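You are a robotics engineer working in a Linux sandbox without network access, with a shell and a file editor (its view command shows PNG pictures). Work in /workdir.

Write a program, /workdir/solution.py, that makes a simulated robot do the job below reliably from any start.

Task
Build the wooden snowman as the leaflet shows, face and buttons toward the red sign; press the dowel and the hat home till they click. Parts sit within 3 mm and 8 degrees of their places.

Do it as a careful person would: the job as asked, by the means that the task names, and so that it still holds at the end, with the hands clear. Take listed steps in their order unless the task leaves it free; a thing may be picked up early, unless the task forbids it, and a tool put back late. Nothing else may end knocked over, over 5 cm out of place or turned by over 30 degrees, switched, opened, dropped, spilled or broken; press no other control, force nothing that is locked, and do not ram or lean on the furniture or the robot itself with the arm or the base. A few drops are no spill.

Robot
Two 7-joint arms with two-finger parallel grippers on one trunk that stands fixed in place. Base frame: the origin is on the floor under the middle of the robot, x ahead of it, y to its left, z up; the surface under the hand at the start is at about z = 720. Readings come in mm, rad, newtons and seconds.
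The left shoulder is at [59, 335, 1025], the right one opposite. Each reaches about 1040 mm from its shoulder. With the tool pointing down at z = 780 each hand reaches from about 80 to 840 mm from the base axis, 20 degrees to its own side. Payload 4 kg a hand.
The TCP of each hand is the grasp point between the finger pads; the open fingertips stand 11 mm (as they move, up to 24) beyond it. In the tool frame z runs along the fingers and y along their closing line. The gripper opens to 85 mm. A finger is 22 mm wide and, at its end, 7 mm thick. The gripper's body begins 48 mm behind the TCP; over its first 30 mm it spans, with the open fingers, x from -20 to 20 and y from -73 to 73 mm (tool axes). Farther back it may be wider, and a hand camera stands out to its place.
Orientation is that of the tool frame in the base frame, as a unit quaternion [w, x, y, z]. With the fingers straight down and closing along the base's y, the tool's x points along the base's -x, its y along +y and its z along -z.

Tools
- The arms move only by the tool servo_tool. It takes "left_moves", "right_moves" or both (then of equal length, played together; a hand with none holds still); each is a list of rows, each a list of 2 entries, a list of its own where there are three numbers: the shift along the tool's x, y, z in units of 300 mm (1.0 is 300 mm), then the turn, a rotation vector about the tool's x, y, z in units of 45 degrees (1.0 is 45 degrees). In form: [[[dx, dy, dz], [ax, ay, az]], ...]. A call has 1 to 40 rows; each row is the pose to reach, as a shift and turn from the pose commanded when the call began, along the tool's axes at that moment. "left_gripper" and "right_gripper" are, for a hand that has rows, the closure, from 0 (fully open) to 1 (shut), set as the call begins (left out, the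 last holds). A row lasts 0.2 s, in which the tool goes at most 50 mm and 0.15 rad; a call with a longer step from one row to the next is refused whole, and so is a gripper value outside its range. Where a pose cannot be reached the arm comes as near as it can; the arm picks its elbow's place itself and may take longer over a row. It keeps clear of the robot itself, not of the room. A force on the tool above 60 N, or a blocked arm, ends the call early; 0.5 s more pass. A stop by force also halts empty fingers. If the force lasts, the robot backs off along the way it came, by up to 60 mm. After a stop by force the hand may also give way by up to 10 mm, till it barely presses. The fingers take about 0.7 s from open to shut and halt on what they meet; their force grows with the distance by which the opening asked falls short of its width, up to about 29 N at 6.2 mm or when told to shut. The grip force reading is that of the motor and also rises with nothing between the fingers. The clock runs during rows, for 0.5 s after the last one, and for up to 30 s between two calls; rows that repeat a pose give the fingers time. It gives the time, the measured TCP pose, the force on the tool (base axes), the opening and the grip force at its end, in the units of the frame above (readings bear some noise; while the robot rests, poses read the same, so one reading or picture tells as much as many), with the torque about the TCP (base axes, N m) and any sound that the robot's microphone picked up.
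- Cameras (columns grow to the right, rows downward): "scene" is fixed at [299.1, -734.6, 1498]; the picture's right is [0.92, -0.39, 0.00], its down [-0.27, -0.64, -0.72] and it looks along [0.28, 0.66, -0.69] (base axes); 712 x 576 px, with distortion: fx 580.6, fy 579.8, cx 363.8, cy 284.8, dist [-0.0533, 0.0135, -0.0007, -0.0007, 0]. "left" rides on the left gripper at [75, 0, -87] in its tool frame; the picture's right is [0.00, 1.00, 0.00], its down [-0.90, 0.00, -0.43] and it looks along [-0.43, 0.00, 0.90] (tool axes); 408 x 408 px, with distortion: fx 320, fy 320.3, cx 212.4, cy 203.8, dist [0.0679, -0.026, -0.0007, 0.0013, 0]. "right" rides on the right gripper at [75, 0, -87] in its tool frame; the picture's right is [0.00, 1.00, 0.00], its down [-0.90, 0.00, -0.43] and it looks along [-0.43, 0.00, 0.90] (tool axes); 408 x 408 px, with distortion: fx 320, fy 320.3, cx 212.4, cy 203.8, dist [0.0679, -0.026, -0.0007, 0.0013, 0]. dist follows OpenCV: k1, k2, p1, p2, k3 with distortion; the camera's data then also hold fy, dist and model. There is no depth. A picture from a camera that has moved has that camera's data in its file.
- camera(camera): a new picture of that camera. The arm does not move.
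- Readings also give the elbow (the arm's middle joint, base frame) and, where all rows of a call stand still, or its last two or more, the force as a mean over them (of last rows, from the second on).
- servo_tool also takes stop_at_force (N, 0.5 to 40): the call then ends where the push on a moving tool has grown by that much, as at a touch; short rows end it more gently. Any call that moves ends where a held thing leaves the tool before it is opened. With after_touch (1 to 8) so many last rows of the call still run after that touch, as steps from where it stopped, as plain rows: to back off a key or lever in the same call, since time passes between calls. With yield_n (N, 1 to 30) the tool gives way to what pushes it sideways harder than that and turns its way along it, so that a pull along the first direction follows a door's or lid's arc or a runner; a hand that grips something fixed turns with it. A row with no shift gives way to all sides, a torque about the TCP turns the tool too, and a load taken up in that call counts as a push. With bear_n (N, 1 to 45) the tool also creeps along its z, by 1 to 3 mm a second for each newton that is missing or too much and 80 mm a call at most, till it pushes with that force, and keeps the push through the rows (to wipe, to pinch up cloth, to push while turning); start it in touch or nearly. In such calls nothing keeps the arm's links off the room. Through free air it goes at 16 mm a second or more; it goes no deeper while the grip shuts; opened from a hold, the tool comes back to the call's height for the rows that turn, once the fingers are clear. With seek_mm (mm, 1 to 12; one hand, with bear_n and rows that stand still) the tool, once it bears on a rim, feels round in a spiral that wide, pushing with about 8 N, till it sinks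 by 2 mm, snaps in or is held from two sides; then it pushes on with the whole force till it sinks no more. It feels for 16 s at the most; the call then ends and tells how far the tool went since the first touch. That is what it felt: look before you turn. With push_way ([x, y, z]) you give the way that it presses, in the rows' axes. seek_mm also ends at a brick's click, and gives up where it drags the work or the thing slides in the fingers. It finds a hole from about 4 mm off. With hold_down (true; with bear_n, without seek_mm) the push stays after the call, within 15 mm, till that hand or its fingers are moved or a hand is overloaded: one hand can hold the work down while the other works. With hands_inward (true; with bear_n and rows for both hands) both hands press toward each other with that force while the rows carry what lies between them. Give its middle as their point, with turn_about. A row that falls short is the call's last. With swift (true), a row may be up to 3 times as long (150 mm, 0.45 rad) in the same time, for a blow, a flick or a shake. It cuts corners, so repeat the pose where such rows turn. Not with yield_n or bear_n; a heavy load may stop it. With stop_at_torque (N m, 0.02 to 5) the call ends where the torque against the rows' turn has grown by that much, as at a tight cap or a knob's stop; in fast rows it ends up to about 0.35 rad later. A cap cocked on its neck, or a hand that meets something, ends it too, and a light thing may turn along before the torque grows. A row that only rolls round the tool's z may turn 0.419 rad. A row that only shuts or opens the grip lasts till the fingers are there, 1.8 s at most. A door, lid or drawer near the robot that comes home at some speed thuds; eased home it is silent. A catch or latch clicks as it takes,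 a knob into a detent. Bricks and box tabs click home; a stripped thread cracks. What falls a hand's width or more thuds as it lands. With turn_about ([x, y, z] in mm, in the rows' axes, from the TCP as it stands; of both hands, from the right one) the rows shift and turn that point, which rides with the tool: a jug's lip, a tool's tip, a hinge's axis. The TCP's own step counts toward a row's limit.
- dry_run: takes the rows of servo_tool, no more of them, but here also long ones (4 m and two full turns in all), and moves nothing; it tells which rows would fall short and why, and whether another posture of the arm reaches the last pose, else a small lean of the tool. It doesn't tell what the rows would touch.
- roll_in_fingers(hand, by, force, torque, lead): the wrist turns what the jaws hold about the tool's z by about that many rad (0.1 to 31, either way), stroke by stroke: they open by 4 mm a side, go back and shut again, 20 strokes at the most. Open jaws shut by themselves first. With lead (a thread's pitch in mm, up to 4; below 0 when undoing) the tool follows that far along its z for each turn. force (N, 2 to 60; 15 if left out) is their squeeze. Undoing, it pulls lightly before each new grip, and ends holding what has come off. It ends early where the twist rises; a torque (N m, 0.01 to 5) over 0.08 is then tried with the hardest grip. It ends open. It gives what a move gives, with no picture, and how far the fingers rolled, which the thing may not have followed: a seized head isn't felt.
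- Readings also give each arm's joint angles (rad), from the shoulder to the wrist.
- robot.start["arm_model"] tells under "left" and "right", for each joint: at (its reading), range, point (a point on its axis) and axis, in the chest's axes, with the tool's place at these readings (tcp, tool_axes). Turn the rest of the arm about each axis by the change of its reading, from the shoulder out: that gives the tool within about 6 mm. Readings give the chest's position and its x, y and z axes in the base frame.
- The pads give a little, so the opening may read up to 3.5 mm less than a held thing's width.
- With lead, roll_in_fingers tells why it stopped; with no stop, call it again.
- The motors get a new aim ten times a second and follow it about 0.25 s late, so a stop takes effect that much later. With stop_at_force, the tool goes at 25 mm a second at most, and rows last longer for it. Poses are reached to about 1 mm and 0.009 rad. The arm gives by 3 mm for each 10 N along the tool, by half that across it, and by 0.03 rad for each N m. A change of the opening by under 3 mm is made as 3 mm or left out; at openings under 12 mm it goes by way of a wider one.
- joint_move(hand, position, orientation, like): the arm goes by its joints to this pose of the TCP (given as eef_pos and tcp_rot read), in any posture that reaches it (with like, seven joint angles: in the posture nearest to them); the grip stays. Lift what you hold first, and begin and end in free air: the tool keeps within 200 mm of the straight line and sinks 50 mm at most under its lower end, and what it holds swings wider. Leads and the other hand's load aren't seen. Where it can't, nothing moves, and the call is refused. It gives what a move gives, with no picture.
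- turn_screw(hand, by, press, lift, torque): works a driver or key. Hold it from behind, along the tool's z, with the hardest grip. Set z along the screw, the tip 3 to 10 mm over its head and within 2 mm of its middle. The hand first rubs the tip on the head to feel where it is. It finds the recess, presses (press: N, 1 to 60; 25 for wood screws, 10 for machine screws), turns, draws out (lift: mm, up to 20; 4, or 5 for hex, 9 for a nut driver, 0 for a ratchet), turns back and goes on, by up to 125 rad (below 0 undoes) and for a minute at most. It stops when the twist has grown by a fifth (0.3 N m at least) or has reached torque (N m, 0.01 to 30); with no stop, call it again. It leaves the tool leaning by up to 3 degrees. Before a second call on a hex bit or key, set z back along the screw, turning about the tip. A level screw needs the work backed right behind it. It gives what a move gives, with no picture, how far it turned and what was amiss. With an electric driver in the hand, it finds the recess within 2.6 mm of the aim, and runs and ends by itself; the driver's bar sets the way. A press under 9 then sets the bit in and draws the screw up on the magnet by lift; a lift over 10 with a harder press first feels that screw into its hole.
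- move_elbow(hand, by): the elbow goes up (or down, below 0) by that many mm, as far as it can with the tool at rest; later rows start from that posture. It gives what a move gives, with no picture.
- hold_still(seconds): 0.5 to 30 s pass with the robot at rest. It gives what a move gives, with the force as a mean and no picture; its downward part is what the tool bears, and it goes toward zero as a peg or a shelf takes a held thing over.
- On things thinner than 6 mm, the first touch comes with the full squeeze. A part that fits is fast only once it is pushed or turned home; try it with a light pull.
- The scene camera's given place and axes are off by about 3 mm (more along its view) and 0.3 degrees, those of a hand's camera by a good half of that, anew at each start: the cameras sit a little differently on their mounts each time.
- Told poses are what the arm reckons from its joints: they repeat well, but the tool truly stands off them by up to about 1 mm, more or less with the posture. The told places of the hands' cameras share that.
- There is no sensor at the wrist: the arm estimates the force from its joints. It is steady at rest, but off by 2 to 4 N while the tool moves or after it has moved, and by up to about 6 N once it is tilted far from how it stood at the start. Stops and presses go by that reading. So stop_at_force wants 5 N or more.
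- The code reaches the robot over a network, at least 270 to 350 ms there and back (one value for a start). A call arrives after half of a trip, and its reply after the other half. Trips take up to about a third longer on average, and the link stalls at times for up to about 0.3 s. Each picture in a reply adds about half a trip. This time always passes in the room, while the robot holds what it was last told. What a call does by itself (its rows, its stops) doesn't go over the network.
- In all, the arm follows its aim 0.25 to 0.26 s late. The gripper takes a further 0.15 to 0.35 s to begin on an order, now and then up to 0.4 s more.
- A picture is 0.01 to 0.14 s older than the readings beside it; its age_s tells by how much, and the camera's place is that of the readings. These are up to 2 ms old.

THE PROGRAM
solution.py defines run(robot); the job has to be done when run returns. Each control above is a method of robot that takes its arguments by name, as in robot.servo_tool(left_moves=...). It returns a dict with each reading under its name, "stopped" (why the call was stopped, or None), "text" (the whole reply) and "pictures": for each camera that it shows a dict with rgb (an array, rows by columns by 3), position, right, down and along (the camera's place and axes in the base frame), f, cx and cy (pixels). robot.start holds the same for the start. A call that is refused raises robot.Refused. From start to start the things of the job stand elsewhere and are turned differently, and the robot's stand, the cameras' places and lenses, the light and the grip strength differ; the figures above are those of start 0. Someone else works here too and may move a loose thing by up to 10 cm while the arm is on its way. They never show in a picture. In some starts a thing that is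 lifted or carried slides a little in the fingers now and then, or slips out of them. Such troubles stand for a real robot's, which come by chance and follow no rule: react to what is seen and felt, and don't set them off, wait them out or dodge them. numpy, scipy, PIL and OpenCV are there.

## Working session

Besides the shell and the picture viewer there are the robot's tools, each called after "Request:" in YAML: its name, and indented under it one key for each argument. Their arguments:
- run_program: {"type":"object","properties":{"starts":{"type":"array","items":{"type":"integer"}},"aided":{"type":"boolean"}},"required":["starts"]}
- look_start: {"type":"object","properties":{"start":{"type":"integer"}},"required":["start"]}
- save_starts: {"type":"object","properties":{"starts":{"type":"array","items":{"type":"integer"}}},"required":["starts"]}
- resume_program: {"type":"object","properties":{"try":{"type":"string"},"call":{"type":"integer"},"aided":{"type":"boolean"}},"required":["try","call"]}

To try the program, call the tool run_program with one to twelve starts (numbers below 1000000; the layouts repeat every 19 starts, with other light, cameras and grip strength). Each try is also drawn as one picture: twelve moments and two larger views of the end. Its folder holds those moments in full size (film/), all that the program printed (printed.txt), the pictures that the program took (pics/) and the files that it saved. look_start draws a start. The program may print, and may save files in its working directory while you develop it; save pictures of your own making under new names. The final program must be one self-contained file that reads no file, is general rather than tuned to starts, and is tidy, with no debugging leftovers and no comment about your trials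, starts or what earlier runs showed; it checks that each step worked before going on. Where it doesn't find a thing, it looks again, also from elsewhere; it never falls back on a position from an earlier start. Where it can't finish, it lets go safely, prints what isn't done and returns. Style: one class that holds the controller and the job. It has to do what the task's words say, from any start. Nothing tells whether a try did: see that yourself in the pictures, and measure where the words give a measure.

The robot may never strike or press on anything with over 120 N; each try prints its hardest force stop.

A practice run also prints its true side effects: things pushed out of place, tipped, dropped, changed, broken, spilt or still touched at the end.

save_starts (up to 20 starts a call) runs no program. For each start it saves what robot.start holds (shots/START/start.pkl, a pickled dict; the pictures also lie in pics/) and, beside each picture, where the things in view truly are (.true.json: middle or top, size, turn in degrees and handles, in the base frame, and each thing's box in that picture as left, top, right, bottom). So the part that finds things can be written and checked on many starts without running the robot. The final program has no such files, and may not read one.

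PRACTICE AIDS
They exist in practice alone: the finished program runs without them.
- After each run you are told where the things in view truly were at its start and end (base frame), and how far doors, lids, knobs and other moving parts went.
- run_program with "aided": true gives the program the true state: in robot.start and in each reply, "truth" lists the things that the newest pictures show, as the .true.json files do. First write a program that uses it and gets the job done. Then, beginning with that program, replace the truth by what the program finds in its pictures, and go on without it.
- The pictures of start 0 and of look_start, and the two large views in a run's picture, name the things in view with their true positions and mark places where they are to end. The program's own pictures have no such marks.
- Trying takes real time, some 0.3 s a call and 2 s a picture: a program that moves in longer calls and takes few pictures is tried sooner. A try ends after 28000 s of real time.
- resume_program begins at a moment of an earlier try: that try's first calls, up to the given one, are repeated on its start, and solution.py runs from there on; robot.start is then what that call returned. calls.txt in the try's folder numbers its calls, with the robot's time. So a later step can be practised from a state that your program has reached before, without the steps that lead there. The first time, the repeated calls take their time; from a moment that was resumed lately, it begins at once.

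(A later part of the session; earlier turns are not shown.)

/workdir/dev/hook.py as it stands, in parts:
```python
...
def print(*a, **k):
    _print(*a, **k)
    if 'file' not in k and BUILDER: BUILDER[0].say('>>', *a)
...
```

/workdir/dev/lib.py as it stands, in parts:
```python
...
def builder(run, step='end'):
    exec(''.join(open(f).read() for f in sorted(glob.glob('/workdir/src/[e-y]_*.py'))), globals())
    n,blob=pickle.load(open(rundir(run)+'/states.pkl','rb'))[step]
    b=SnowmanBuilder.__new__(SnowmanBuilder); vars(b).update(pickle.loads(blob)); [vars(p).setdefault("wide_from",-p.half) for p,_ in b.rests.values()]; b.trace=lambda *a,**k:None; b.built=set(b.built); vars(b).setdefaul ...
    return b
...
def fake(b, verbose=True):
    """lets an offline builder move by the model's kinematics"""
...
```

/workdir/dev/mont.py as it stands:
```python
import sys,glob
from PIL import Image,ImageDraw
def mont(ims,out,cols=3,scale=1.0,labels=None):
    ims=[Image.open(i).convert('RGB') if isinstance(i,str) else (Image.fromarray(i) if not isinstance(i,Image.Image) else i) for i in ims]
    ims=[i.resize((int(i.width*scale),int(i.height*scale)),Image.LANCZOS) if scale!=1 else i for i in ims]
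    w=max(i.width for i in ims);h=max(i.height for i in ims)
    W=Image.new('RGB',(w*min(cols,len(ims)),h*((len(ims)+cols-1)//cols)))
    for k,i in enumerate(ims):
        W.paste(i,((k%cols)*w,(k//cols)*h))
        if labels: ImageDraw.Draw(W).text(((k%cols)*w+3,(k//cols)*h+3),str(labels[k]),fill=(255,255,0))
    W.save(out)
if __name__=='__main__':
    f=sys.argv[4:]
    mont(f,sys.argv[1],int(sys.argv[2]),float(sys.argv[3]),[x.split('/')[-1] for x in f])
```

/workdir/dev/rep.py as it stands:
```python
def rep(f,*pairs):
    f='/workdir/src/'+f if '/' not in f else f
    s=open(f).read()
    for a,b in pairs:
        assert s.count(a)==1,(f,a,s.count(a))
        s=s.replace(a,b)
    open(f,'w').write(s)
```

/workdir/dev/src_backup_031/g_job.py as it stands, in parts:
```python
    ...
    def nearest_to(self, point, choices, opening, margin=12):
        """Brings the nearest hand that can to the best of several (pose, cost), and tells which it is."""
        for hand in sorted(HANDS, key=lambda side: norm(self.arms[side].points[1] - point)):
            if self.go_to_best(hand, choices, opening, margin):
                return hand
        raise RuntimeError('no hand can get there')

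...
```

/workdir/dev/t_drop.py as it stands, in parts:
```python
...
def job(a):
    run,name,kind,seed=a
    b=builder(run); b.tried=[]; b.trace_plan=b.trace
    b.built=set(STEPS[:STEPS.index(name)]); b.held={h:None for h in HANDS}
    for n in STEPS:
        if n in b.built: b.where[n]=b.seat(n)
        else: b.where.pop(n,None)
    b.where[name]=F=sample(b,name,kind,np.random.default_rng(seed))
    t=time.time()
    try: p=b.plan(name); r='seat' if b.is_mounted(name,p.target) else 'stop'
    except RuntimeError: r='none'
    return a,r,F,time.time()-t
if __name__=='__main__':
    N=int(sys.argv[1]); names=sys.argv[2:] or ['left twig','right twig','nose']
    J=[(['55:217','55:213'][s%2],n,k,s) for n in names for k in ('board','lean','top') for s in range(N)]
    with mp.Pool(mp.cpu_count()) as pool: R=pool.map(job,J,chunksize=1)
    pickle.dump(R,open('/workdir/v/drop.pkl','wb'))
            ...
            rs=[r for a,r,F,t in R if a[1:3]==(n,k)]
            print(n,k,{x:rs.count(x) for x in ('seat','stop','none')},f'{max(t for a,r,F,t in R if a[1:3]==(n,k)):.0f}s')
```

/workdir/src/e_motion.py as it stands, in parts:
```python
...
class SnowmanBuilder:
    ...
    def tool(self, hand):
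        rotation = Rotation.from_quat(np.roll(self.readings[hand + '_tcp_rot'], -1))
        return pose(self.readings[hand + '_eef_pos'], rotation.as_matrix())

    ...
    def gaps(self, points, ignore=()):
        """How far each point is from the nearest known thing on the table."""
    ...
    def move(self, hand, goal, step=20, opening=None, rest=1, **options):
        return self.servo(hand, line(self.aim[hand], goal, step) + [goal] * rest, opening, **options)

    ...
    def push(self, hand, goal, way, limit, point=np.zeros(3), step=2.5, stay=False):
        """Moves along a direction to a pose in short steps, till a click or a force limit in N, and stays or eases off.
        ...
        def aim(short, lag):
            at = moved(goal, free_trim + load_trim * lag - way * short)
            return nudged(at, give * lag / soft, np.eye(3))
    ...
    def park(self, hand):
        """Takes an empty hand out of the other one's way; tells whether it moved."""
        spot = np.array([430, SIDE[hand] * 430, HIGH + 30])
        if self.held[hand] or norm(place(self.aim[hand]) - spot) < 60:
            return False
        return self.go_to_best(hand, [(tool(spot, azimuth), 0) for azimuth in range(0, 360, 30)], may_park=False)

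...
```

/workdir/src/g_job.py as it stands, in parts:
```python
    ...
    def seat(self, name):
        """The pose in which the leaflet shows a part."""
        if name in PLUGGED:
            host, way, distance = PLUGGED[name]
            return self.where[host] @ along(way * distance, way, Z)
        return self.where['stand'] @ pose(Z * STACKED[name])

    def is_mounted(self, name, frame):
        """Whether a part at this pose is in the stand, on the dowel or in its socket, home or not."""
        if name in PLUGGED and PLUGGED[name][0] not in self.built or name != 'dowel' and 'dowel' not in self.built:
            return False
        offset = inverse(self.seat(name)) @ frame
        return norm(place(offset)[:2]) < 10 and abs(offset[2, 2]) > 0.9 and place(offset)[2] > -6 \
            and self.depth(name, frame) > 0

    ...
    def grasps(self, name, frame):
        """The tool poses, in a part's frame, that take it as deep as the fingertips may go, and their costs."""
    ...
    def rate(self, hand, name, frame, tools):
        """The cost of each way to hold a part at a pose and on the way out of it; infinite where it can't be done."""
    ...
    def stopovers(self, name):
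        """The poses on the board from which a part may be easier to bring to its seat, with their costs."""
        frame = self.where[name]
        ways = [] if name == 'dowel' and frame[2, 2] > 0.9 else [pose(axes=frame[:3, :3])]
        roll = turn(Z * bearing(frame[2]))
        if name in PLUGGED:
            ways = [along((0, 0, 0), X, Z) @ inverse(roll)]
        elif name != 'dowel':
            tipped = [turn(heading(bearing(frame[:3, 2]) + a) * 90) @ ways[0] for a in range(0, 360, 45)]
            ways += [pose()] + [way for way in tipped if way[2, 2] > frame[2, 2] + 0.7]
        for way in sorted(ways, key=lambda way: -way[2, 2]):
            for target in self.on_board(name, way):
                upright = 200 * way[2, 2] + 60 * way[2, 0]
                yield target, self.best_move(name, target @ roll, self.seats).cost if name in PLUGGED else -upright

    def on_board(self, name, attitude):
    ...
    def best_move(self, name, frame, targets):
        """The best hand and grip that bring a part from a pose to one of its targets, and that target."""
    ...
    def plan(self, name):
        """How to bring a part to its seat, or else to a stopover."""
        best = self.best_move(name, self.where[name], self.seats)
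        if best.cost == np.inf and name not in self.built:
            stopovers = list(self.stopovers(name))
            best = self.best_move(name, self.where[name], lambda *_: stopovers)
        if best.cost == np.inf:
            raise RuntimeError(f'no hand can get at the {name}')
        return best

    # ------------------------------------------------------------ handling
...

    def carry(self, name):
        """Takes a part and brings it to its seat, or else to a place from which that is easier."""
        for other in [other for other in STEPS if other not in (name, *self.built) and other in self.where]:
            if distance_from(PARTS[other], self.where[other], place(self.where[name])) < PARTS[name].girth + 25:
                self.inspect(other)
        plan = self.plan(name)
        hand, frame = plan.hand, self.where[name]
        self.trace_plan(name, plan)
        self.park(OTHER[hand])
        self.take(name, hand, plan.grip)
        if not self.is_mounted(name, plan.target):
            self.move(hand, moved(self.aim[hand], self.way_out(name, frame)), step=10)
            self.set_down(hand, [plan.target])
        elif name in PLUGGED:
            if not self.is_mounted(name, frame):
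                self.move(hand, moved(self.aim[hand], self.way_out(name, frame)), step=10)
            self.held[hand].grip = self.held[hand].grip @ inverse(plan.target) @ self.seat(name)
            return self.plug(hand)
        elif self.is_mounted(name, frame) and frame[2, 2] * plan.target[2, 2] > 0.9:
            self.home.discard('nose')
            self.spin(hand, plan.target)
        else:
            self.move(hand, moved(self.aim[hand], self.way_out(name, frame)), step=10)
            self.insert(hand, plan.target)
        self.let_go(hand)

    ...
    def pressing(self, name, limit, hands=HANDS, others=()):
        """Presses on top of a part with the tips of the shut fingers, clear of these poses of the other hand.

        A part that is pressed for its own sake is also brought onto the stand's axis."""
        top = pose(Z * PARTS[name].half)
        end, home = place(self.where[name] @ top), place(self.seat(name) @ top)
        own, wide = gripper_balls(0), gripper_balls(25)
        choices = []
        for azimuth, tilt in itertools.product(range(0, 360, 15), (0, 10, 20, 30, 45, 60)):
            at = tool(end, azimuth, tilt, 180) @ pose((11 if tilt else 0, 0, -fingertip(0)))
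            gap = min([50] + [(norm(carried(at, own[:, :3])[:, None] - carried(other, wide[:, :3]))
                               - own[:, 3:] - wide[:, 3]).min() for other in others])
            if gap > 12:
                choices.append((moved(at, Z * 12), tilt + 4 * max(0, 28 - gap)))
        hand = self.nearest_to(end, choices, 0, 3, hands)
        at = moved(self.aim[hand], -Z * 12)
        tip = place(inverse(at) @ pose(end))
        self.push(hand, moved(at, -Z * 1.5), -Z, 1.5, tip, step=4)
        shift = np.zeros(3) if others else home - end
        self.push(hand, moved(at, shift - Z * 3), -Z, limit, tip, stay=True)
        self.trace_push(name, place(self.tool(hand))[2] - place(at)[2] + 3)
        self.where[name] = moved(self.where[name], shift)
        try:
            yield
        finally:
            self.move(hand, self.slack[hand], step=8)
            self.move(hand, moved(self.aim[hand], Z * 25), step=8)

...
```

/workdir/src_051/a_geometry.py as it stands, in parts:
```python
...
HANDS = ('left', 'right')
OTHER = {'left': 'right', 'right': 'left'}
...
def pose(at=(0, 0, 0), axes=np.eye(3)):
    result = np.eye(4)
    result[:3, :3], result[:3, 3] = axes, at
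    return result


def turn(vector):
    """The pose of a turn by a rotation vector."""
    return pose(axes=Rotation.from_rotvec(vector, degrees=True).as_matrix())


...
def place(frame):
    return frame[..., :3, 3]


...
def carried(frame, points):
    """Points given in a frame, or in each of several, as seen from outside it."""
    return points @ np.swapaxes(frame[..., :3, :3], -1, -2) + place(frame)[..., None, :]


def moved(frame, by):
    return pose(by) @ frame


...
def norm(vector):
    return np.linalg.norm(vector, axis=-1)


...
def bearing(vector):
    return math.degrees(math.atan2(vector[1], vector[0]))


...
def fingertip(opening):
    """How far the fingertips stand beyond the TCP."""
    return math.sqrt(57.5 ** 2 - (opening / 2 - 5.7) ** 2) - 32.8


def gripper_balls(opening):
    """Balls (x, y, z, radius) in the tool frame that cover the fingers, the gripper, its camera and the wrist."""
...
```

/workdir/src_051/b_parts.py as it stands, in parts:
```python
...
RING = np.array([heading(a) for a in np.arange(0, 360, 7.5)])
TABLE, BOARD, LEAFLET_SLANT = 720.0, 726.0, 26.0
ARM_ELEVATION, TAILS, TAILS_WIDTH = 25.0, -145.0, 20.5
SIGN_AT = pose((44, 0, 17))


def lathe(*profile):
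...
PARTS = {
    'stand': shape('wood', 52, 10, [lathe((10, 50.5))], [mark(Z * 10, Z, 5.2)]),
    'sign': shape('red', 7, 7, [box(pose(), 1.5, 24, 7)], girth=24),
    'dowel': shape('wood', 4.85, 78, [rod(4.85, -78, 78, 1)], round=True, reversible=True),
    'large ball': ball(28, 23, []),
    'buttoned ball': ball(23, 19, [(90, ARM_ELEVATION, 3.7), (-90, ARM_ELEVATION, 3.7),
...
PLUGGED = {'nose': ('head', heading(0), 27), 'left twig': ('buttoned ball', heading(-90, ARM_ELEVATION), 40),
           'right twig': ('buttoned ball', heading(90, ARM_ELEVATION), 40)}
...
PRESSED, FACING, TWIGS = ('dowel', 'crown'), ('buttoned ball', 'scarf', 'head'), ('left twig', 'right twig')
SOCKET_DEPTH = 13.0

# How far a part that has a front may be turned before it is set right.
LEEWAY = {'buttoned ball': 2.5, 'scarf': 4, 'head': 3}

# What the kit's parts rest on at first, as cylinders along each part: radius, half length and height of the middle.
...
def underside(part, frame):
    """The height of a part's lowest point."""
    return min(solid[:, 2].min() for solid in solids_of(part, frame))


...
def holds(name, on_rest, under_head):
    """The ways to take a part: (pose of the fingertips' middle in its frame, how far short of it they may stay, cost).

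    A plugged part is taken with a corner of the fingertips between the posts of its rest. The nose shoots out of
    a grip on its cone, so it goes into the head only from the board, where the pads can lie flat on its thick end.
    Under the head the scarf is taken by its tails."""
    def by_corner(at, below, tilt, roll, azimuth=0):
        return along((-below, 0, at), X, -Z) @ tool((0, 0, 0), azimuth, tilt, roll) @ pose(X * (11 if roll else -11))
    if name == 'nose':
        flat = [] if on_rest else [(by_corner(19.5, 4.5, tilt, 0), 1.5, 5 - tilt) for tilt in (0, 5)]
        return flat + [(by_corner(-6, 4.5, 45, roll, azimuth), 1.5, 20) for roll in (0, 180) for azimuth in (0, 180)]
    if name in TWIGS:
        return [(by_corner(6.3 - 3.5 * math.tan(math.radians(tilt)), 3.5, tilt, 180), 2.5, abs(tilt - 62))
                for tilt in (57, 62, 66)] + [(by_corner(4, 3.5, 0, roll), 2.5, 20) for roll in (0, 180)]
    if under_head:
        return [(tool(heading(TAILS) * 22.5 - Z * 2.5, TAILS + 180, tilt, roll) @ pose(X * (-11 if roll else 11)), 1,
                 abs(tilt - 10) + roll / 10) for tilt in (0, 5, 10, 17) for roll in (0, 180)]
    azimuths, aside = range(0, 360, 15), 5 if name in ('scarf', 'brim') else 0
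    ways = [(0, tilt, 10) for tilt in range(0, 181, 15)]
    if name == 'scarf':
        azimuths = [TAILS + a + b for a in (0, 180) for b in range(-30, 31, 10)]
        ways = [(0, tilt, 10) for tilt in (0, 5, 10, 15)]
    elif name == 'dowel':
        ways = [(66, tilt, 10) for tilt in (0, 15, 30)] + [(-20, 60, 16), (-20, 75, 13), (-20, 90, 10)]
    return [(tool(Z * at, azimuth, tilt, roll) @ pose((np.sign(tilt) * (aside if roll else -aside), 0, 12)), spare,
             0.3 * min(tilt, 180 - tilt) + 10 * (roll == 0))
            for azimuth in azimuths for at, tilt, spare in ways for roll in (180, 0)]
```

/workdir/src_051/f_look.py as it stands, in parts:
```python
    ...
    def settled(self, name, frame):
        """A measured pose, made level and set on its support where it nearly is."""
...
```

```bash
cd /workdir && cat src/a_geometry.py
```

```text
"""Builds the wooden snowman of the leaflet with two arms and their hand cameras.

Lengths are in mm and angles in degrees, joint angles apart. A pose is a 4 x 4 matrix in the base frame.
Every part has its z along its bore or peg and goes home along its -z; its x is the snowman's front.
"""
import contextlib
import itertools
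import math
import re
from types import SimpleNamespace as Record

import cv2
import numpy as np
from scipy.spatial.transform import Rotation

HANDS = ('left', 'right')
OTHER = {'left': 'right', 'right': 'left'}
SIDE = {'left': 1, 'right': -1}
X, Y, Z = np.eye(3)


# ---------------------------------------------------------------- poses

def pose(at=(0, 0, 0), axes=np.eye(3)):
    result = np.eye(4)
    result[:3, :3], result[:3, 3] = axes, at
    return result


def turn(vector):
    """The pose of a turn by a rotation vector."""
    return pose(axes=Rotation.from_rotvec(vector, degrees=True).as_matrix())


def turn_of(frame):
    return Rotation.from_matrix(frame[..., :3, :3]).as_rotvec(degrees=True)


def place(frame):
    return frame[..., :3, 3]


def inverse(frame):
    return pose(-frame[:3, :3].T @ place(frame), frame[:3, :3].T)


def carried(frame, points):
    """Points given in a frame, or in each of several, as seen from outside it."""
    return points @ np.swapaxes(frame[..., :3, :3], -1, -2) + place(frame)[..., None, :]


def moved(frame, by):
    return pose(by) @ frame


def raised(frame, height):
    """A pose lifted to at least this height."""
    return moved(frame, Z * max(0, height - place(frame)[2]))


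def turned(frame, vector, about=None):
    """A pose turned by a rotation vector of the base frame, about its own place or another point."""
    about = place(frame) if about is None else about
    return pose(about) @ turn(vector) @ pose(-about) @ frame


def norm(vector):
    return np.linalg.norm(vector, axis=-1)


def unit(vector):
    return vector / (norm(vector)[..., None] + 1e-12)


def wrapped(angle):
    return (angle + 180) % 360 - 180


def bearing(vector):
    return math.degrees(math.atan2(vector[1], vector[0]))


def heading(azimuth, elevation=0):
    a, e = math.radians(azimuth), math.radians(elevation)
    return np.array([math.cos(a) * math.cos(e), math.sin(a) * math.cos(e), math.sin(e)])


def swing(start, end):
    """The rotation vector of the shortest turn from one direction to another."""
    axis = np.cross(start, end)
    return unit(axis) * math.degrees(math.atan2(norm(axis), start @ end))


def along(at, z_axis, x_near=X):
    """The pose at a point with this z axis and its x axis as near as can be to x_near."""
    z_axis = unit(np.asarray(z_axis, float))
    y_axis = np.cross(z_axis, x_near)
    y_axis = unit(y_axis if norm(y_axis) > 1e-6 else np.cross(z_axis, Y))
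    return pose(at, np.column_stack([np.cross(y_axis, z_axis), y_axis, z_axis]))


def line(start, end, step, laps=0):
    """Tool poses on a straight way, in steps that one row can make, with so many added rolls about the fingers."""
    lean = swing(start[:3, 2], end[:3, 2])
    roll = turn_of(inverse(turned(start, lean)) @ end)[2] + 360 * laps
    shift = place(end) - place(start)
    count = max(1, math.ceil(norm(shift) / step), math.ceil(math.hypot(norm(lean), roll) / min(8, 1 + step / 3)))
    return [moved(turned(start, lean * k), shift * k) @ turn(Z * roll * k) for k in np.arange(1, count + 1) / count]


def viewpoint(target, distance, attitude):
    """The tool pose, turned like this, whose camera has a point so far off in the middle of its picture."""
    axes = attitude[:3, :3]
    return pose(target - axes @ (CAMERA_AT + CAMERA_WAY * distance), axes)


DOWN = turn(Y * 180)


def tool(at, azimuth=0, tilt=0, roll=0):
    """A tool pose whose fingers lean toward an azimuth; its camera is below at roll 0 and on top at 180."""
    return pose(at) @ turn(Z * azimuth) @ turn(Y * -tilt) @ DOWN @ turn(Z * roll)


# ---------------------------------------------------------------- arm and gripper

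FULL_OPENING = 85.0
CAMERA_AT = np.array([75.0, 0, -87])
CAMERA_WAY = unit(np.array([-0.43, 0, 0.903]))
EASY_JOINTS = np.array([-0.3, 0.55, -0.65, 1.45, 0.35, 1.33, 0])


def arm_of(model, chest):
    """The robot's model of an arm, in the base frame."""
    axes = unit(np.array(model['axis']) @ chest[:3, :3].T)
    cross = np.array([np.cross(np.eye(3), axis) for axis in axes])
    at_tool = chest @ pose(model['tcp'], Rotation.from_matrix(np.array(model['tool_axes']).T).as_matrix())
    return Record(zero=np.array(model['at']), limits=np.array(model['range']), axes=axes, cross=cross,
                  points=carried(chest, np.array(model['point'])), tool=at_tool)


def forward(arm, joints):
    """The tool's pose, and a point on each joint's axis with its direction, for one posture or many."""
    batch = joints.shape[:-1]
    rotation, offset = np.broadcast_to(np.eye(3), batch + (3, 3)), np.zeros(batch + (3,))
    points, axes = np.empty(batch + (7, 3)), np.empty(batch + (7, 3))
    for i in range(7):
        points[..., i, :] = rotation @ arm.points[i] + offset
        axes[..., i, :] = rotation @ arm.axes[i]
        angle = (joints[..., i] - arm.zero[i])[..., None, None]
        cross = arm.cross[i]
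        rotation = rotation @ (np.eye(3) + np.sin(angle) * cross + (1 - np.cos(angle)) * (cross @ cross))
        offset = points[..., i, :] - rotation @ arm.points[i]
    frame = np.zeros(batch + (4, 4))
    frame[..., :3, :3], frame[..., :3, 3], frame[..., 3, 3] = rotation, offset, 1
    return frame @ arm.tool, points, axes


def jacobian(frame, points, axes, length):
    levers = np.cross(axes, place(frame)[..., None, :] - points) / length
    return np.swapaxes(np.concatenate([levers, axes], -1), -1, -2)


def joint_step(arm, joints, goal, pull=0.0):
    """The least change of the joints toward a pose, drawn toward an easy posture by pull; and the miss."""
    frame, points, axes = forward(arm, joints)
    rotation = goal[..., :3, :3] @ np.swapaxes(frame[..., :3, :3], -1, -2)
    miss = np.concatenate([(place(goal) - place(frame)) / 300, np.radians(turn_of(rotation))], -1)
    jac = jacobian(frame, points, axes, 300)
    flipped = np.swapaxes(jac, -1, -2)
    solver = flipped @ np.linalg.inv(jac @ flipped + 1e-4 * np.eye(6))
    drift = (pull * (EASY_JOINTS - joints) * [1, 1, 1, 1, 0.2, 1, 0])[..., None]
    change = (solver @ (miss[..., None] - jac @ drift) + drift)[..., 0]
    return change * np.minimum(1, 0.3 / (abs(change).max(-1, keepdims=True) + 1e-9)), norm(miss)


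def joint_room(arm, joints):
    """How far the nearest joint is from its limit, the straight elbow counting as one."""
    room = np.minimum(joints - arm.limits[:, 0], arm.limits[:, 1] - joints).min(-1)
    return np.minimum(room, joints[..., 3] - 0.3)


def cramp(room):
    """The cost of working with so little room for the joints."""
    return 200 * np.maximum(0.4 - room, 0)


def postures(arm, goals):
    """An easy posture for each of the tool poses, and the room that its joints have (below 0: out of reach)."""
    goals = np.array(goals)
    joints = np.tile(EASY_JOINTS, (len(goals), 1))
    for _ in range(12):
        frame = forward(arm, joints)[0]
        roll = turn_of(np.swapaxes(frame[:, :3, :3], 1, 2) @ goals[:, :3, :3])[:, 2]
        joints[:, 6] += np.radians(roll) * np.sign(arm.axes[6] @ arm.tool[:3, 2])
        joints += joint_step(arm, joints, goals)[0]
    for pull in [0.25] * 25 + [0] * 5:
        change, miss = joint_step(arm, joints, goals, pull)
        joints += change
    joints = np.radians(wrapped(np.degrees(joints)))
    return joints, np.where(miss < 2e-3, joint_room(arm, joints), -1)


def followed(arm, joints, path):
    """The postures by which the servo follows a path, or None where it cannot."""
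    result, least = [], min(0.03, joint_room(arm, joints) - 0.01)
    for goal in path:
        for _ in range(3):
            change, miss = joint_step(arm, joints, goal)
            joints = joints + change
        if miss > 5e-3 or joint_room(arm, joints) < least:
            return None
        result.append(joints)
    return np.array(result)


def fingertip(opening):
    """How far the fingertips stand beyond the TCP."""
    return math.sqrt(57.5 ** 2 - (opening / 2 - 5.7) ** 2) - 32.8


def gripper_balls(opening):
    """Balls (x, y, z, radius) in the tool frame that cover the fingers, the gripper, its camera and the wrist."""
    tip, half = fingertip(opening), opening / 2
    balls = [(0, 0, -69, 20), (0, 0, -110, 42), (0, 0, -150, 46), (-45, 0, -115, 16), (75, 0, -87, 22),
             (55, 0, -108, 16), (0, 0, -200, 46), (0, 0, -250, 46), (0, 0, -305, 52)]
    for side in (1, -1):
        balls += [(x, side * (half + 3.5), tip - back, 3.5) for x in (-7.5, 0, 7.5) for back in (3.5, 14, 25)]
        balls += [(0, side * (half + 13), tip - 44, 14), (0, side * (half / 2 + 26), -42, 18),
                  (0, side * (50 + half / 10), -62, 20), (0, side * 25, -69, 20), (45, side * 22, -162, 27)]
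    return np.array(balls)


def arm_balls(arm, joints, in_tool):
    """The balls that cover the hand, with what it holds, and the forearm in each posture."""
    frame, points, _ = forward(arm, joints)
    share = np.linspace(0.15, 1, 6)[:, None]
    forearm = points[..., 5:6, :] * (1 - share) + points[..., 3:4, :] * share
    return np.concatenate([carried(frame, in_tool[:, :3]), forearm], -2), np.r_[in_tool[:, 3], [52] * len(share)]
```

```bash
cd /workdir && cat > dev/t_scarf.py <<'EOF'
exec(open('/workdir/dev/lib.py').read())
SRC={}
for r in (39,41,42,46,55):
    for d in glob.glob(f'/workdir/runs/0{r}_*'): SRC[int(d.split('start')[1])%19]=d
for L in sorted(SRC):
    b=builder(SRC[L],'scarf'); b.tried=[]
    F=b.where['scarf']=b.settled('scarf',b.where['scarf'])
    tools,costs=b.grasps('scarf',F)
    tilt=np.degrees(np.arccos(np.clip(-tools[:,2,2]*np.sign(F[2,2]),-1,1))).round()
    s=f'L{L} scarf {place(F).round()} yaw {bearing(F[:3,0]):.0f} stand {place(b.where["stand"]).round()[:2]} '
    for h in HANDS:
        p=b.rate(h,'scarf',F,tools); q=b.rate(h,'scarf',b.seat('scarf'),tools)
        s+=h[0]+': '+' '.join(f'{t:.0f}:{np.isfinite(p[tilt==t]).sum()}/{np.isfinite(q[tilt==t]).sum()}/{np.isfinite((p+q)[tilt==t]).sum()}' for t in (0,5,10,15))+'  '
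    print(s)
EOF
OMP_NUM_THREADS=1 python dev/t_scarf.py
```

```text
L0 scarf [472. 365. 730.] yaw 15 stand [594. -65.] l: 0:28/28/28 5:28/28/28 10:28/22/22 15:28/20/20  r: 0:0/22/0 5:0/22/0 10:0/23/0 15:0/22/0  
L1 scarf [668. 304. 730.] yaw 30 stand [594. -65.] l: 0:28/28/28 5:28/28/28 10:28/22/22 15:28/20/20  r: 0:0/22/0 5:0/22/0 10:0/23/0 15:0/22/0  
L2 scarf [608. 289. 730.] yaw 120 stand [596. -64.] l: 0:22/28/22 5:21/28/21 10:21/22/17 15:24/20/18  r: 0:0/22/0 5:0/22/0 10:0/23/0 15:0/22/0  
L3 scarf [647. 134. 730.] yaw -120 stand [ 645. -114.] l: 0:28/0/0 5:28/0/0 10:27/0/0 15:27/4/4  r: 0:0/22/0 5:0/22/0 10:6/23/6 15:8/12/7  
L4 scarf [521. 292. 730.] yaw -105 stand [ 645. -114.] l: 0:24/0/0 5:24/0/0 10:23/0/0 15:23/2/2  r: 0:0/22/0 5:0/22/0 10:0/22/0 15:4/14/4  
L5 scarf [443. 329. 730.] yaw -45 stand [594. -64.] l: 0:24/28/24 5:24/28/24 10:24/22/20 15:20/20/16  r: 0:0/22/0 5:0/22/0 10:0/23/0 15:4/22/3  
L6 scarf [459. 433. 730.] yaw 180 stand [595.  35.] l: 0:28/28/28 5:28/28/28 10:28/28/28 15:27/28/27  r: 0:0/22/0 5:0/22/0 10:0/11/0 15:0/11/0  
L7 scarf [493. 240. 730.] yaw -150 stand [596. -15.] l: 0:20/28/20 5:18/28/18 10:18/28/18 15:18/24/14  r: 0:0/22/0 5:5/23/5 10:6/23/6 15:6/12/6  
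L8 scarf [544. 300. 730.] yaw 180 stand [593. -64.] l: 0:4/28/4 5:4/28/4 10:2/22/2 15:2/20/2  r: 0:0/22/0 5:0/22/0 10:0/23/0 15:0/22/0  
L9 scarf [651. 299. 730.] yaw 30 stand [596. -66.] l: 0:28/28/28 5:28/28/28 10:28/22/22 15:28/20/20  r: 0:0/22/0 5:0/22/0 10:0/23/0 15:0/22/0  
L10 scarf [678. 271. 730.] yaw 135 stand [645. -65.] l: 0:24/0/0 5:23/0/0 10:22/6/3 15:20/8/6  r: 0:0/22/0 5:0/22/0 10:0/13/0 15:0/11/0  
L11 scarf [477. 295. 730.] yaw 30 stand [596. -66.] l: 0:8/28/8 5:8/28/8 10:8/22/6 15:8/20/6  r: 0:0/22/0 5:0/22/0 10:2/21/2 15:2/22/2  
L12 scarf [454. 222. 730.] yaw 60 stand [ 595. -115.] l: 0:22/0/0 5:22/4/4 10:22/10/9 15:22/10/9  r: 0:24/22/18 5:23/22/17 10:16/21/11 15:12/21/8  
L13 scarf [601. 322. 730.] yaw 105 stand [ 645. -116.] l: 0:22/0/0 5:21/0/0 10:21/0/0 15:22/2/2  r: 0:0/22/0 5:0/22/0 10:0/22/0 15:0/14/0  
L14 scarf [508. 344. 730.] yaw 165 stand [645. -63.] l: 0:28/0/0 5:28/0/0 10:28/6/6 15:27/8/8  r: 0:0/22/0 5:0/23/0 10:0/13/0 15:0/11/0  
L15 scarf [419. 318. 730.] yaw -135 stand [594. -15.] l: 0:26/28/26 5:27/28/27 10:26/28/26 15:25/24/21  r: 0:0/22/0 5:0/23/0 10:12/23/10 15:12/12/10  
L16 scarf [427. 218. 730.] yaw 15 stand [ 596. -115.] l: 0:28/0/0 5:28/4/4 10:28/10/10 15:27/10/9  r: 0:24/22/18 5:23/22/17 10:14/21/10 15:13/21/9  
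L17 scarf [704. 203. 730.] yaw 0 stand [595. -64.] l: 0:28/28/28 5:28/28/28 10:24/22/18 15:18/20/10  r: 0:0/22/0 5:0/22/0 10:0/22/0 15:0/22/0  
L18 scarf [537. 146. 730.] yaw -30 stand [ 646. -115.] l: 0:28/0/0 5:28/0/0 10:28/0/0 15:28/2/2  r: 0:28/22/22 5:28/22/22 10:18/22/14 15:16/12/2  
```

```bash
cd /workdir && cp -r src src_055 && python - <<'EOF'
exec(open('/workdir/dev/rep.py').read())
rep('b_parts.py',
("""SOCKET_DEPTH = 13.0
""","""SOCKET_DEPTH = 13.0

# The cost of a grip that may lose its part; any detour is better.
SHAKY = 1000
"""),
("""             0.3 * min(tilt, 180 - tilt) + 10 * (roll == 0))
            for azimuth in azimuths for at, tilt, spare in ways for roll in (180, 0)]
""","""             0.3 * min(tilt, 180 - tilt) + 10 * (roll == 0) + SHAKY * (name == 'scarf' and tilt > 5))
            for azimuth in azimuths for at, tilt, spare in ways for roll in (180, 0)]


def touches(point):
    \"\"\"Tool poses that touch a point from above with the tips of the shut fingers, and their tilts.\"\"\"
    return [(tool(point, azimuth, tilt, 180) @ pose((11 if tilt else 0, 0, -fingertip(0))), tilt)
            for azimuth in range(0, 360, 15) for tilt in (0, 10, 20, 30, 45, 60)]
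"""))
rep('g_job.py',
("""        roll = turn(Z * bearing(frame[2]))
        if name in PLUGGED:
""","""        roll = turn(Z * bearing(frame[2]) * (name in PLUGGED))
        if name in PLUGGED:
"""),
("""                upright = 200 * way[2, 2] + 60 * way[2, 0]
                yield target, self.best_move(name, target @ roll, self.seats).cost if name in PLUGGED else -upright
""","""                if name in (*PLUGGED, 'scarf'):
                    yield target, self.best_move(name, target @ roll, self.seats).cost
                else:
                    yield target, -200 * way[2, 2] - 60 * way[2, 0]
"""),
("""        \"\"\"How to bring a part to its seat, or else to a stopover.\"\"\"
        best = self.best_move(name, self.where[name], self.seats)
        if best.cost == np.inf and name not in self.built:
            stopovers = list(self.stopovers(name))
            best = self.best_move(name, self.where[name], lambda *_: stopovers)
        if best.cost == np.inf:
            raise RuntimeError(f'no hand can get at the {name}')
        return best
""","""        \"\"\"How to bring a part to its seat, or else to a stopover; the cost is infinite if there is no way.\"\"\"
        direct = self.best_move(name, self.where[name], self.seats)
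        if direct.cost < SHAKY or name in self.built:
            return direct
        stopovers = list(self.stopovers(name))
        return min(direct, self.best_move(name, self.where[name], lambda *_: stopovers), key=lambda move: move.cost)
"""),
("""    def carry(self, name):
""","""    def drag(self, name):
        \"\"\"Drags a loose part that no grip fits toward free room, with the tips of the shut fingers on top of it.\"\"\"
        part, frame = PARTS[name], self.where[name]
        if self.is_mounted(name, frame):
            raise RuntimeError(f'no hand can get at the {name}')
        spots = carried(frame, np.outer((-22, -4, 14) if name in TWIGS else (0,), Z))
        top = spots[self.gaps(spots, (name,)).argmax()] + Z * min(part.radius, frame[2, 3] - underside(part, frame))
        ends = top + RING * 40
        shift = ends[(np.minimum(self.gaps(ends, (name,)), 60) - 0.2 * norm(ends - BOARD_MIDDLE)).argmax()] - top
        balls = gripper_balls(0)
        swept = np.linspace(0, 1, 5)[:, None, None] * shift
        hand = self.nearest_to(top, [(moved(at, Z * 4) @ pose(-Z * 15), tilt) for at, tilt in touches(top)
                                     if (self.gaps(carried(at, balls[:, :3]) + swept, (name,)) > balls[:, 3] + 1).all()],
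                               0, 3)
        self.park(OTHER[hand])
        above = self.aim[hand] @ pose(Z * 15)
        self.move(hand, above, step=6)
        if self.push(hand, moved(above, -Z * 7), -Z, 4, stay=True) < 6:
            self.move(hand, moved(self.aim[hand], shift), step=4)
        self.move(hand, moved(self.aim[hand], Z * 5) @ pose(-Z * 30), step=8)
        self.where[name] = moved(frame, shift)

    def carry(self, name):
"""),
("""        plan = self.plan(name)
        hand, frame""","""        plan = self.plan(name)
        if plan.cost == np.inf:
            return self.drag(name)
        hand, frame"""),
("""        for azimuth, tilt in itertools.product(range(0, 360, 15), (0, 10, 20, 30, 45, 60)):
            at = tool(end, azimuth, tilt, 180) @ pose((11 if tilt else 0, 0, -fingertip(0)))
""","""        for at, tilt in touches(end):
"""))
rep('b_parts.py',("""SIGN_AT = pose((44, 0, 17))
""","""SIGN_AT = pose((44, 0, 17))
WITHIN_REACH = np.array([520, 0, BOARD])
"""))
rep('g_job.py',("BOARD_MIDDLE","WITHIN_REACH"))
EOF
cat > dev/t_drop2.py <<'EOF'
src=open('/workdir/dev/t_drop.py').read()
src=src.replace("""    try: p=b.plan(name); r='seat' if b.is_mounted(name,p.target) else 'stop'
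    except RuntimeError: r='none'
""","""    p=b.plan(name)
    if p.cost<np.inf: r='seat' if b.is_mounted(name,p.target) else 'stop'
    else:
        fake(b,False); b.push=lambda *a,**k:0
        try: b.drag(name); r='drag'
        except LookupError: r='none'
""").replace("('seat','stop','none')","('seat','stop','drag','none')")
exec(src)
EOF
time OMP_NUM_THREADS=1 python dev/t_drop2.py 24 "left twig" nose
```

```text
left twig board {'seat': 4, 'stop': 12, 'drag': 7, 'none': 1} 2s
left twig lean {'seat': 0, 'stop': 6, 'drag': 18, 'none': 0} 2s
left twig top {'seat': 3, 'stop': 1, 'drag': 17, 'none': 3} 2s
nose board {'seat': 7, 'stop': 7, 'drag': 9, 'none': 1} 2s
nose lean {'seat': 0, 'stop': 3, 'drag': 21, 'none': 0} 2s
nose top {'seat': 0, 'stop': 1, 'drag': 19, 'none': 4} 2s
real	1m26.748s
user	2m50.742s
sys	0m0.167s
```

```bash
cd /workdir && cat dev/x6.py dev/x7.py dev/x8.py dev/x2.py dev/state.py dev/tr.sh dev/sum.sh; dev/tr.sh 55 217 "left twig" | cut -c1-200 | head -40
```

```text
TRIES = 6
def run(robot):
    b = make(robot, STATE)
    try:
        print(list(itertools.dropwhile(b.do_step, [n for n in STEPS if n not in b.built])) or b.review((*FACING, 'crown', *PLUGGED)))
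    finally:
        b.dump()
TRIES = 4
def run(robot):
    b = make(robot, STATE)
    try:
        print(b.review((*FACING, 'crown', *PLUGGED)))
    finally:
        b.dump()
TRIES = 4
def run(robot):
    b = make(robot, STATE)
    try:
        b.home.discard('nose')
        print(b.review(('nose', *TWIGS, 'head')))
    finally:
        b.dump()
TRIES = 7
def run(robot):
    b = make(robot)
    try:
        b.build()
    finally:
        b.dump()
# state.py run step -> writes dev/_state.py, prints call number
exec(open('/workdir/dev/lib.py').read())
import base64
n,blob=pickle.load(open(rundir(sys.argv[1])+'/states.pkl','rb'))[sys.argv[2]]
open('/workdir/dev/_state.py','w').write(f"STATE = {base64.b64encode(blob)!r}\n"); print(rundir(sys.argv[1]),'call',n)
#!/bin/bash
# tr.sh run start [from-step]
f=$(ls -d /workdir/runs/$(printf %03d $1)_start$2)/trace.txt
if [ -n "$3" ]; then sed -n "/=== STEP $3/,\$p" $f; else cat $f; fi | sed 's/  */ /g; s/\[ /[/g; s/ \]/]/g; s/ lead \(0.0\|inf\)//; s/truetilt/tt/; s/share /s/; s/CALL servo_tool//; s/; the commanded.*//' | cut -c1-150
#!/bin/bash
# sum.sh run : troubles, plans per step and pushes for each start
for d in /workdir/runs/$(printf %03d $1)_start*; do s=${d##*start}; echo "== $s (layout $((s%19)))  $(tail -1 $d/trace.txt | cut -c1-60)"
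/workdir/dev/tr.sh $1 $s | grep "pushed" | awk '{printf "%s:%s ", substr($4,1,2), $(NF-2)}'; echo
/workdir/dev/tr.sh $1 $s | grep "PLAN" | awk '{printf "%s ", substr($4,1,4)}'; echo
/workdir/dev/tr.sh $1 $s | grep ">>\|thud\|stopped" | grep -v "snowman is built" | cut -c1-120; done
[461 932s] === STEP left twig
[464 938s] inspect left twig l 1 [515.5 297.3 742.] az -56.8 tilt 89.3 s0.73 err [0.5 0.3 0.] yaw -0.1 tt 0
[466 942s] inspect left twig l 2 [515.3 296.9 740.8] az -10.9 tilt 89.9 s0.84 err [0.3 -0.1 -1.2] yaw 0.0 tt 0
[466 942s] PLAN left twig left cost 27 pick az -90 tilt 62 camaz -90 put az -90 tilt 37 camaz -90 [594. -28. 828.] yaw -90 grip [-8. 0. 22.8]
[470 957s] take left twig l 1 [516. 297.7 742.] az -89.8 tilt 90.0 s0.88 err [1. 0.7 -0.] yaw 0.2 tt 0
[476 965s]  stopped in row 12 (left hand): the held thing left the tool
[476 968s] >> left twig: the left twig slipped out of the fingers
[484 987s] inspect left twig r 1 [592.5 -22.7 825.6] az -101.5 tilt 63.7 s0.33 err [16.5 -23.7 83.6] yaw -6.1 tt 29
[486 992s] inspect left twig r 2 [595.9 -35.7 824.3] az -93.8 tilt 64.6 s0.25 err [19.9 -36.7 82.3] yaw 9.1 tt 29
[498 1021s] inspect left twig r 1 [573.7 2.4 746.1] az 87.8 tilt 100.9 s0.87 err [-2.3 1.4 4.1] yaw 4.1 tt 29
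[501 1030s] inspect left twig l 2 [576. -0.1 738.4] az 85.6 tilt 114.4 s0.84 err [-0. -1.1 -3.6] yaw -0.1 tt 29
[501 1030s] >> left twig: no hand can get at the left twig
[507 1052s] inspect left twig l 1 [577.7 2.7 743.2] az 88.4 tilt 118.1 s0.83 err [1.7 1.7 1.2] yaw 1.7 tt 29
[509 1055s] inspect left twig l 2 [576.9 1.9 742.1] az 84.9 tilt 114.2 s0.82 err [0.9 0.9 0.1] yaw -0.2 tt 29
[509 1055s] >> left twig: no hand can get at the left twig
[513 1064s] inspect left twig l 1 [577.1 2.6 741.7] az 84.7 tilt 122.4 s0.85 err [1.1 1.6 -0.3] yaw -0.6 tt 29
[515 1071s] inspect left twig l 2 [577. 2. 742.8] az 86.4 tilt 114.0 s0.84 err [1. 1. 0.8] yaw -0.1 tt 29
[515 1071s] >> left twig: no hand can get at the left twig
[519 1078s] inspect left twig l 1 [576.7 2.6 742.2] az 83.7 tilt 121.2 s0.86 err [0.7 1.6 0.2] yaw -2.2 tt 29
[521 1081s] inspect left twig l 2 [577. 1.5 741.5] az 85.3 tilt 114.6 s0.86 err [1. 0.5 -0.5] yaw -0.0 tt 29
[521 1081s] >> left twig: no hand can get at the left twig
[525 1087s] inspect left twig l 1 [577.1 2.8 742.] az 87.0 tilt 121.3 s0.85 err [1.1 1.8 -0.] yaw 1.6 tt 29
[527 1090s] inspect left twig l 2 [577. 2.3 742.2] az 86.1 tilt 114.2 s0.83 err [1. 1.3 0.2] yaw -0.2 tt 29
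[527 1090s] >> left twig: no hand can get at the left twig
[531 1097s] inspect left twig l 1 [576.8 2.7 742.6] az 82.8 tilt 122.3 s0.81 err [0.8 1.7 0.6] yaw -2.9 tt 29
[533 1100s] inspect left twig l 2 [577. 1.7 741.9] az 85.7 tilt 114.3 s0.83 err [1. 0.7 -0.1] yaw -0.1 tt 29
[533 1100s] >> left twig: no hand can get at the left twig
[533 1100s] === FAILED left twig
[535 1111s] >> Not done: left twig, right twig
```

```bash
cd /workdir && python - <<'EOF'
exec(open('/workdir/dev/rep.py').read())
rep('g_job.py',("moved(above, -Z * 7), -Z, 4, stay=True) < 6:","moved(above, -Z * 8.5), -Z, 4, stay=True) < 8:"))
EOF
python dev/state.py 55:217 end && dev/build.sh dev/_state.py dev/x6.py; tail -2 runs/055_start217/calls.txt | cut -c1-150
```

```text
/workdir/runs/055_start217 call 535
2094 solution.py
534 1106.4 s servo_tool
535 1110.9 s servo_tool
```

Request:
resume_program:
  try: "055_start217"
  call: 535
  aided: true

```text
start 217: the program ran to its end; ended at 1946 s after 342 calls; force stops 0; side effects: none; picture: runs/056_start217/film.png
truly, at the start (base frame, mm): large ball middle [616.0, 158.0, 749.0], turned 70.0 degrees; buttoned ball middle [586.0, -317.0, 745.0], turned 147.0 degrees; felt scarf middle [546.0, 300.0, 730.0], turned -92.0 degrees; snowman head middle [433.0, -216.0, 742.0], turned -113.0 degrees; hat brim middle [655.0, -285.0, 737.0], turned -90.0 degrees; carrot nose middle [535.0, 205.0, 742.0], turned 180.0 degrees; twig arm middle [515.0, 297.0, 742.0], turned 90.0 degrees; twig arm middle [525.0, -397.0, 742.0], turned -90.0 degrees; long dowel middle [665.0, -185.0, 804.0], turned 180.0 degrees; hat crown middle [631.0, -396.0, 739.0], turned -169.0 degrees; log stand middle [595.0, -65.0, 743.0], turned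 -90.0 degrees; snowman project board middle [575.0, -65.0, 738.0], turned -90.0 degrees; snowman leaflet middle [869.0, -80.0, 853.0], turned -91.0 degrees
truly, at the end (base frame, mm): large ball middle [595.0, -64.0, 769.0], turned 160.0 degrees; buttoned ball middle [594.0, -65.0, 811.0], turned -90.0 degrees; felt scarf middle [599.0, -62.0, 834.0], turned -90.0 degrees; snowman head middle [595.0, -64.0, 854.0], turned -90.0 degrees; hat brim middle [595.0, -64.0, 872.0], turned -172.0 degrees; carrot nose middle [568.0, -64.0, 854.0], turned -179.0 degrees; twig arm middle [595.0, -28.0, 828.0], turned 90.0 degrees; twig arm middle [595.0, -101.0, 828.0], turned -89.0 degrees; hat crown middle [594.0, -64.0, 888.0], turned -51.0 degrees; log stand middle [594.0, -64.0, 743.0], turned -89.0 degrees; snowman project board middle [575.0, -65.0, 738.0], turned -90.0 degrees; snowman leaflet middle [869.0, -80.0, 853.0], turned -91.0 degrees
[]
```

```bash
cd /workdir && dev/tr.sh 56 217 | cut -c1-140 | head -60
```

```text
[0 1111s] === STEP left twig
[2 1114s] inspect left twig l 1 [578.5 3.7 745.] az 90.2 tilt 120.7 s0.79 err [2.5 2.7 3.] yaw 3.4 tt 29
[4 1118s] inspect left twig l 2 [577.1 2.5 742.6] az 86.3 tilt 114.5 s0.83 err [1.1 1.5 0.6] yaw -0.0 tt 29
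[18 1151s] inspect left twig l 1 [572.2 1.9 741.3] az 76.8 tilt 124.1 s0.79 err [1.2 0.9 1.3] yaw 2.7 tt 26
[20 1154s] inspect left twig l 2 [571.5 0.5 740.1] az 74.0 tilt 110.9 s0.80 err [0.5 -0.5 0.1] yaw 0.3 tt 26
[35 1193s] inspect left twig l 1 [568.2 2. 737.6] az -118.1 tilt 84.7 s0.77 err [3.2 3. 7.6] yaw 0.1 tt 8
[37 1196s] inspect left twig l 2 [566. -1. 729.2] az -25.7 tilt 90.0 s0.82 err [1. -0. -0.8] yaw 0.4 tt 8
[37 1196s] PLAN left twig left cost 46 pick az -118 tilt 62 camaz -118 put az -90 tilt 37 camaz -90 [594. -28. 828.] yaw -90 grip [-8. 0. 23
[41 1211s] take left twig l 1 [565.6 -1.4 729.3] az 62.3 tilt 90.0 s0.78 err [0.6 -0.4 -0.7] yaw 0.3 tt 8
[48 1221s] see_load left twig l 1 [606.2 -5.1 839.] az -89.0 tilt 64.9 s1.00 err [0.2 0.9 -0.] yaw 0.7 tt 25
[48 1221s] see_host stand l 1 [594.8 -64. 736.] az -179.5 tilt 0.0 s0.96 err [0.8 -0. 0.] yaw -0.5 tt 0
[48 1221s] see_host buttoned ball l 1 [595.3 -63.8 811.] az 175.6 tilt 0.3 s0.97 err [0.3 0.2 0.] yaw 0.6 tt 0
[53 1240s] see_load left twig r 1 [600.5 -3. 838.2] az -94.0 tilt 64.0 s0.83 err [0.5 1. -1.8] yaw 0.9 tt 25
[53 1240s] watch buttoned ball r 1 [595.3 -64. 808.5] az 175.6 tilt 0.8 s0.77 err [0.3 0. -2.5] yaw 0.6 tt 0
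[65 1258s] pushed crown short 1.5 clicks 3
[72 1266s] pushed left twig short -7.1 clicks 3
[78 1274s] pushed left twig short -14.7 clicks 3
[87 1291s] inspect left twig r 1 [595.4 -28.2 827.3] az -91.7 tilt 65.9 s0.96 err [-0.6 -0.2 0.3] yaw -0.4 tt 24
[91 1302s] inspect left twig r 2 [595.3 -27.8 827.5] az -90.5 tilt 65.6 s0.91 err [-0.7 0.2 0.5] yaw 0.4 tt 24
[91 1302s] === DONE left twig
[91 1302s] === STEP right twig
[93 1307s] inspect right twig r 1 [523.8 -397.5 742.4] az -88.9 tilt 90.9 s0.91 err [-1.2 -0.5 0.4] yaw 0.4 tt 0
[95 1310s] inspect right twig r 2 [524.3 -397.5 741.3] az 2.2 tilt 90.0 s0.91 err [-0.7 -0.5 -0.7] yaw -0.1 tt 0
[95 1310s] PLAN right twig right cost 22 pick az 90 tilt 62 camaz 90 put az 86 tilt 38 camaz 86 [591. -101. 827.] yaw 86 grip [-8. 0. 22.8]
[98 1319s] take right twig r 1 [524.7 -397.3 742.] az 89.8 tilt 90.0 s0.90 err [-0.3 -0.3 -0.] yaw -0.2 tt 0
[105 1330s] see_load right twig r 1 [601.3 -123.6 837.7] az 86.1 tilt 65.6 s0.91 err [-0.7 -0.6 -0.3] yaw 0.3 tt 24
[105 1330s] see_host stand r 1 [593.4 -64. 736.] az -178.9 tilt 0.0 s0.96 err [-0.6 0. 0.] yaw 0.1 tt 0
[105 1330s] see_host buttoned ball r 1 [593.5 -64.4 811.] az 177.1 tilt 0.3 s0.98 err [-0.5 0.6 0.] yaw 0.1 tt 0
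[111 1346s] see_load right twig l 1 [590.9 -125.5 840.2] az 86.9 tilt 65.5 s0.92 err [-1.1 -0.5 1.2] yaw 0.2 tt 25
[111 1346s] watch buttoned ball l 1 [593.5 -65.3 811.8] az 177.1 tilt 0.4 s0.89 err [-0.5 -0.3 0.8] yaw 0.1 tt 0
[124 1366s] pushed crown short 2.1 clicks 3
[130 1373s] pushed right twig short -6.7 clicks 3
[134 1378s] pushed right twig short -15.7 clicks 3
[144 1403s] inspect right twig r 1 [591.5 -100.7 827.7] az 87.2 tilt 65.6 s0.95 err [-0.5 -0.7 -0.3] yaw 1.0 tt 25
[147 1414s] inspect right twig r 2 [591. -100.6 827.9] az 86.5 tilt 65.5 s0.94 err [-1. -0.6 -0.1] yaw 1.5 tt 25
[151 1428s] pushed twigs short -2.0 clicks 3
[157 1440s] inspect right twig r 1 [590.7 -100.8 828.3] az 84.7 tilt 65.3 s0.92 err [-2.3 0.2 0.3] yaw -0.1 tt 24
[160 1450s] inspect right twig r 2 [591.1 -101.3 828.] az 87.3 tilt 65.9 s0.82 err [-1.9 -0.3 0.] yaw 0.7 tt 24
[160 1450s] === DONE right twig
[160 1450s] === STEP buttoned ball
[164 1463s] inspect buttoned ball r 1 [593.6 -64.5 810.9] az 176.5 tilt 0.4 s0.93 lead 2.2 err [-1.4 -0.5 -0.1] yaw -0.5 tt 0
[167 1474s] inspect buttoned ball r 2 [594.5 -64.2 811.1] az 177.2 tilt 1.4 s0.89 lead 2.7 err [-0.5 -0.2 0.1] yaw 0.2 tt 0
[167 1474s] PLAN buttoned ball left cost 58 pick az -108 tilt 90 camaz -180 put az -104 tilt 90 camaz -53 [593. -64. 811.] yaw -179 grip [0.
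[171 1482s] take buttoned ball l 1 [595.6 -64.1 810.9] az 177.2 tilt 0.0 s0.87 err [0.6 -0.1 -0.1] yaw 0.2 tt 0
[182 1503s] inspect buttoned ball r 1 [594.1 -65.1 810.9] az -179.4 tilt 0.2 s0.94 lead 2.3 err [-0.9 -0.1 -0.1] yaw 0.6 tt 0
[185 1516s] inspect buttoned ball r 2 [593.5 -65.1 811.5] az -179.3 tilt 0.3 s0.94 lead 3.5 err [-1.5 -0.1 0.5] yaw 0.7 tt 0
[185 1516s] === DONE buttoned ball
[185 1516s] === STEP scarf
[187 1520s] inspect scarf r 1 [593.8 -63.5 833.1] az -178.2 tilt 2.1 s0.91 err [-5.2 -1.5 -0.9] yaw 1.8 tt 0
[189 1526s] inspect scarf r 2 [593.6 -64.2 834.3] az -179.4 tilt 1.0 s0.75 err [-5.4 -2.2 0.3] yaw 0.6 tt 0
[189 1526s] === DONE scarf
[189 1526s] === STEP head
[191 1531s] inspect head r 1 [595.6 -63.7 854.5] az -177.7 tilt 1.2 s0.86 lead 1.5 err [0.6 1.3 0.5] yaw -2.7 tt 0
[195 1542s] inspect head r 2 [594.8 -64.9 854.7] az -176.5 tilt 1.1 s0.87 lead 1.5 err [-0.2 0.1 0.7] yaw -1.5 tt 0
[195 1542s] === DONE head
[195 1542s] === STEP crown
[197 1544s] inspect crown r 1 [593.6 -62. 888.9] az 118.4 tilt 1.1 s0.92 err [-1.4 3. 0.9] yaw -100.6 tt 0
[199 1548s] inspect crown r 2 [594.6 -64.5 889.4] az 115.8 tilt 3.0 s0.84 err [-0.4 0.5 1.4] yaw -103.2 tt 0
[199 1548s] === DONE crown
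[199 1548s] === STEP nose
```

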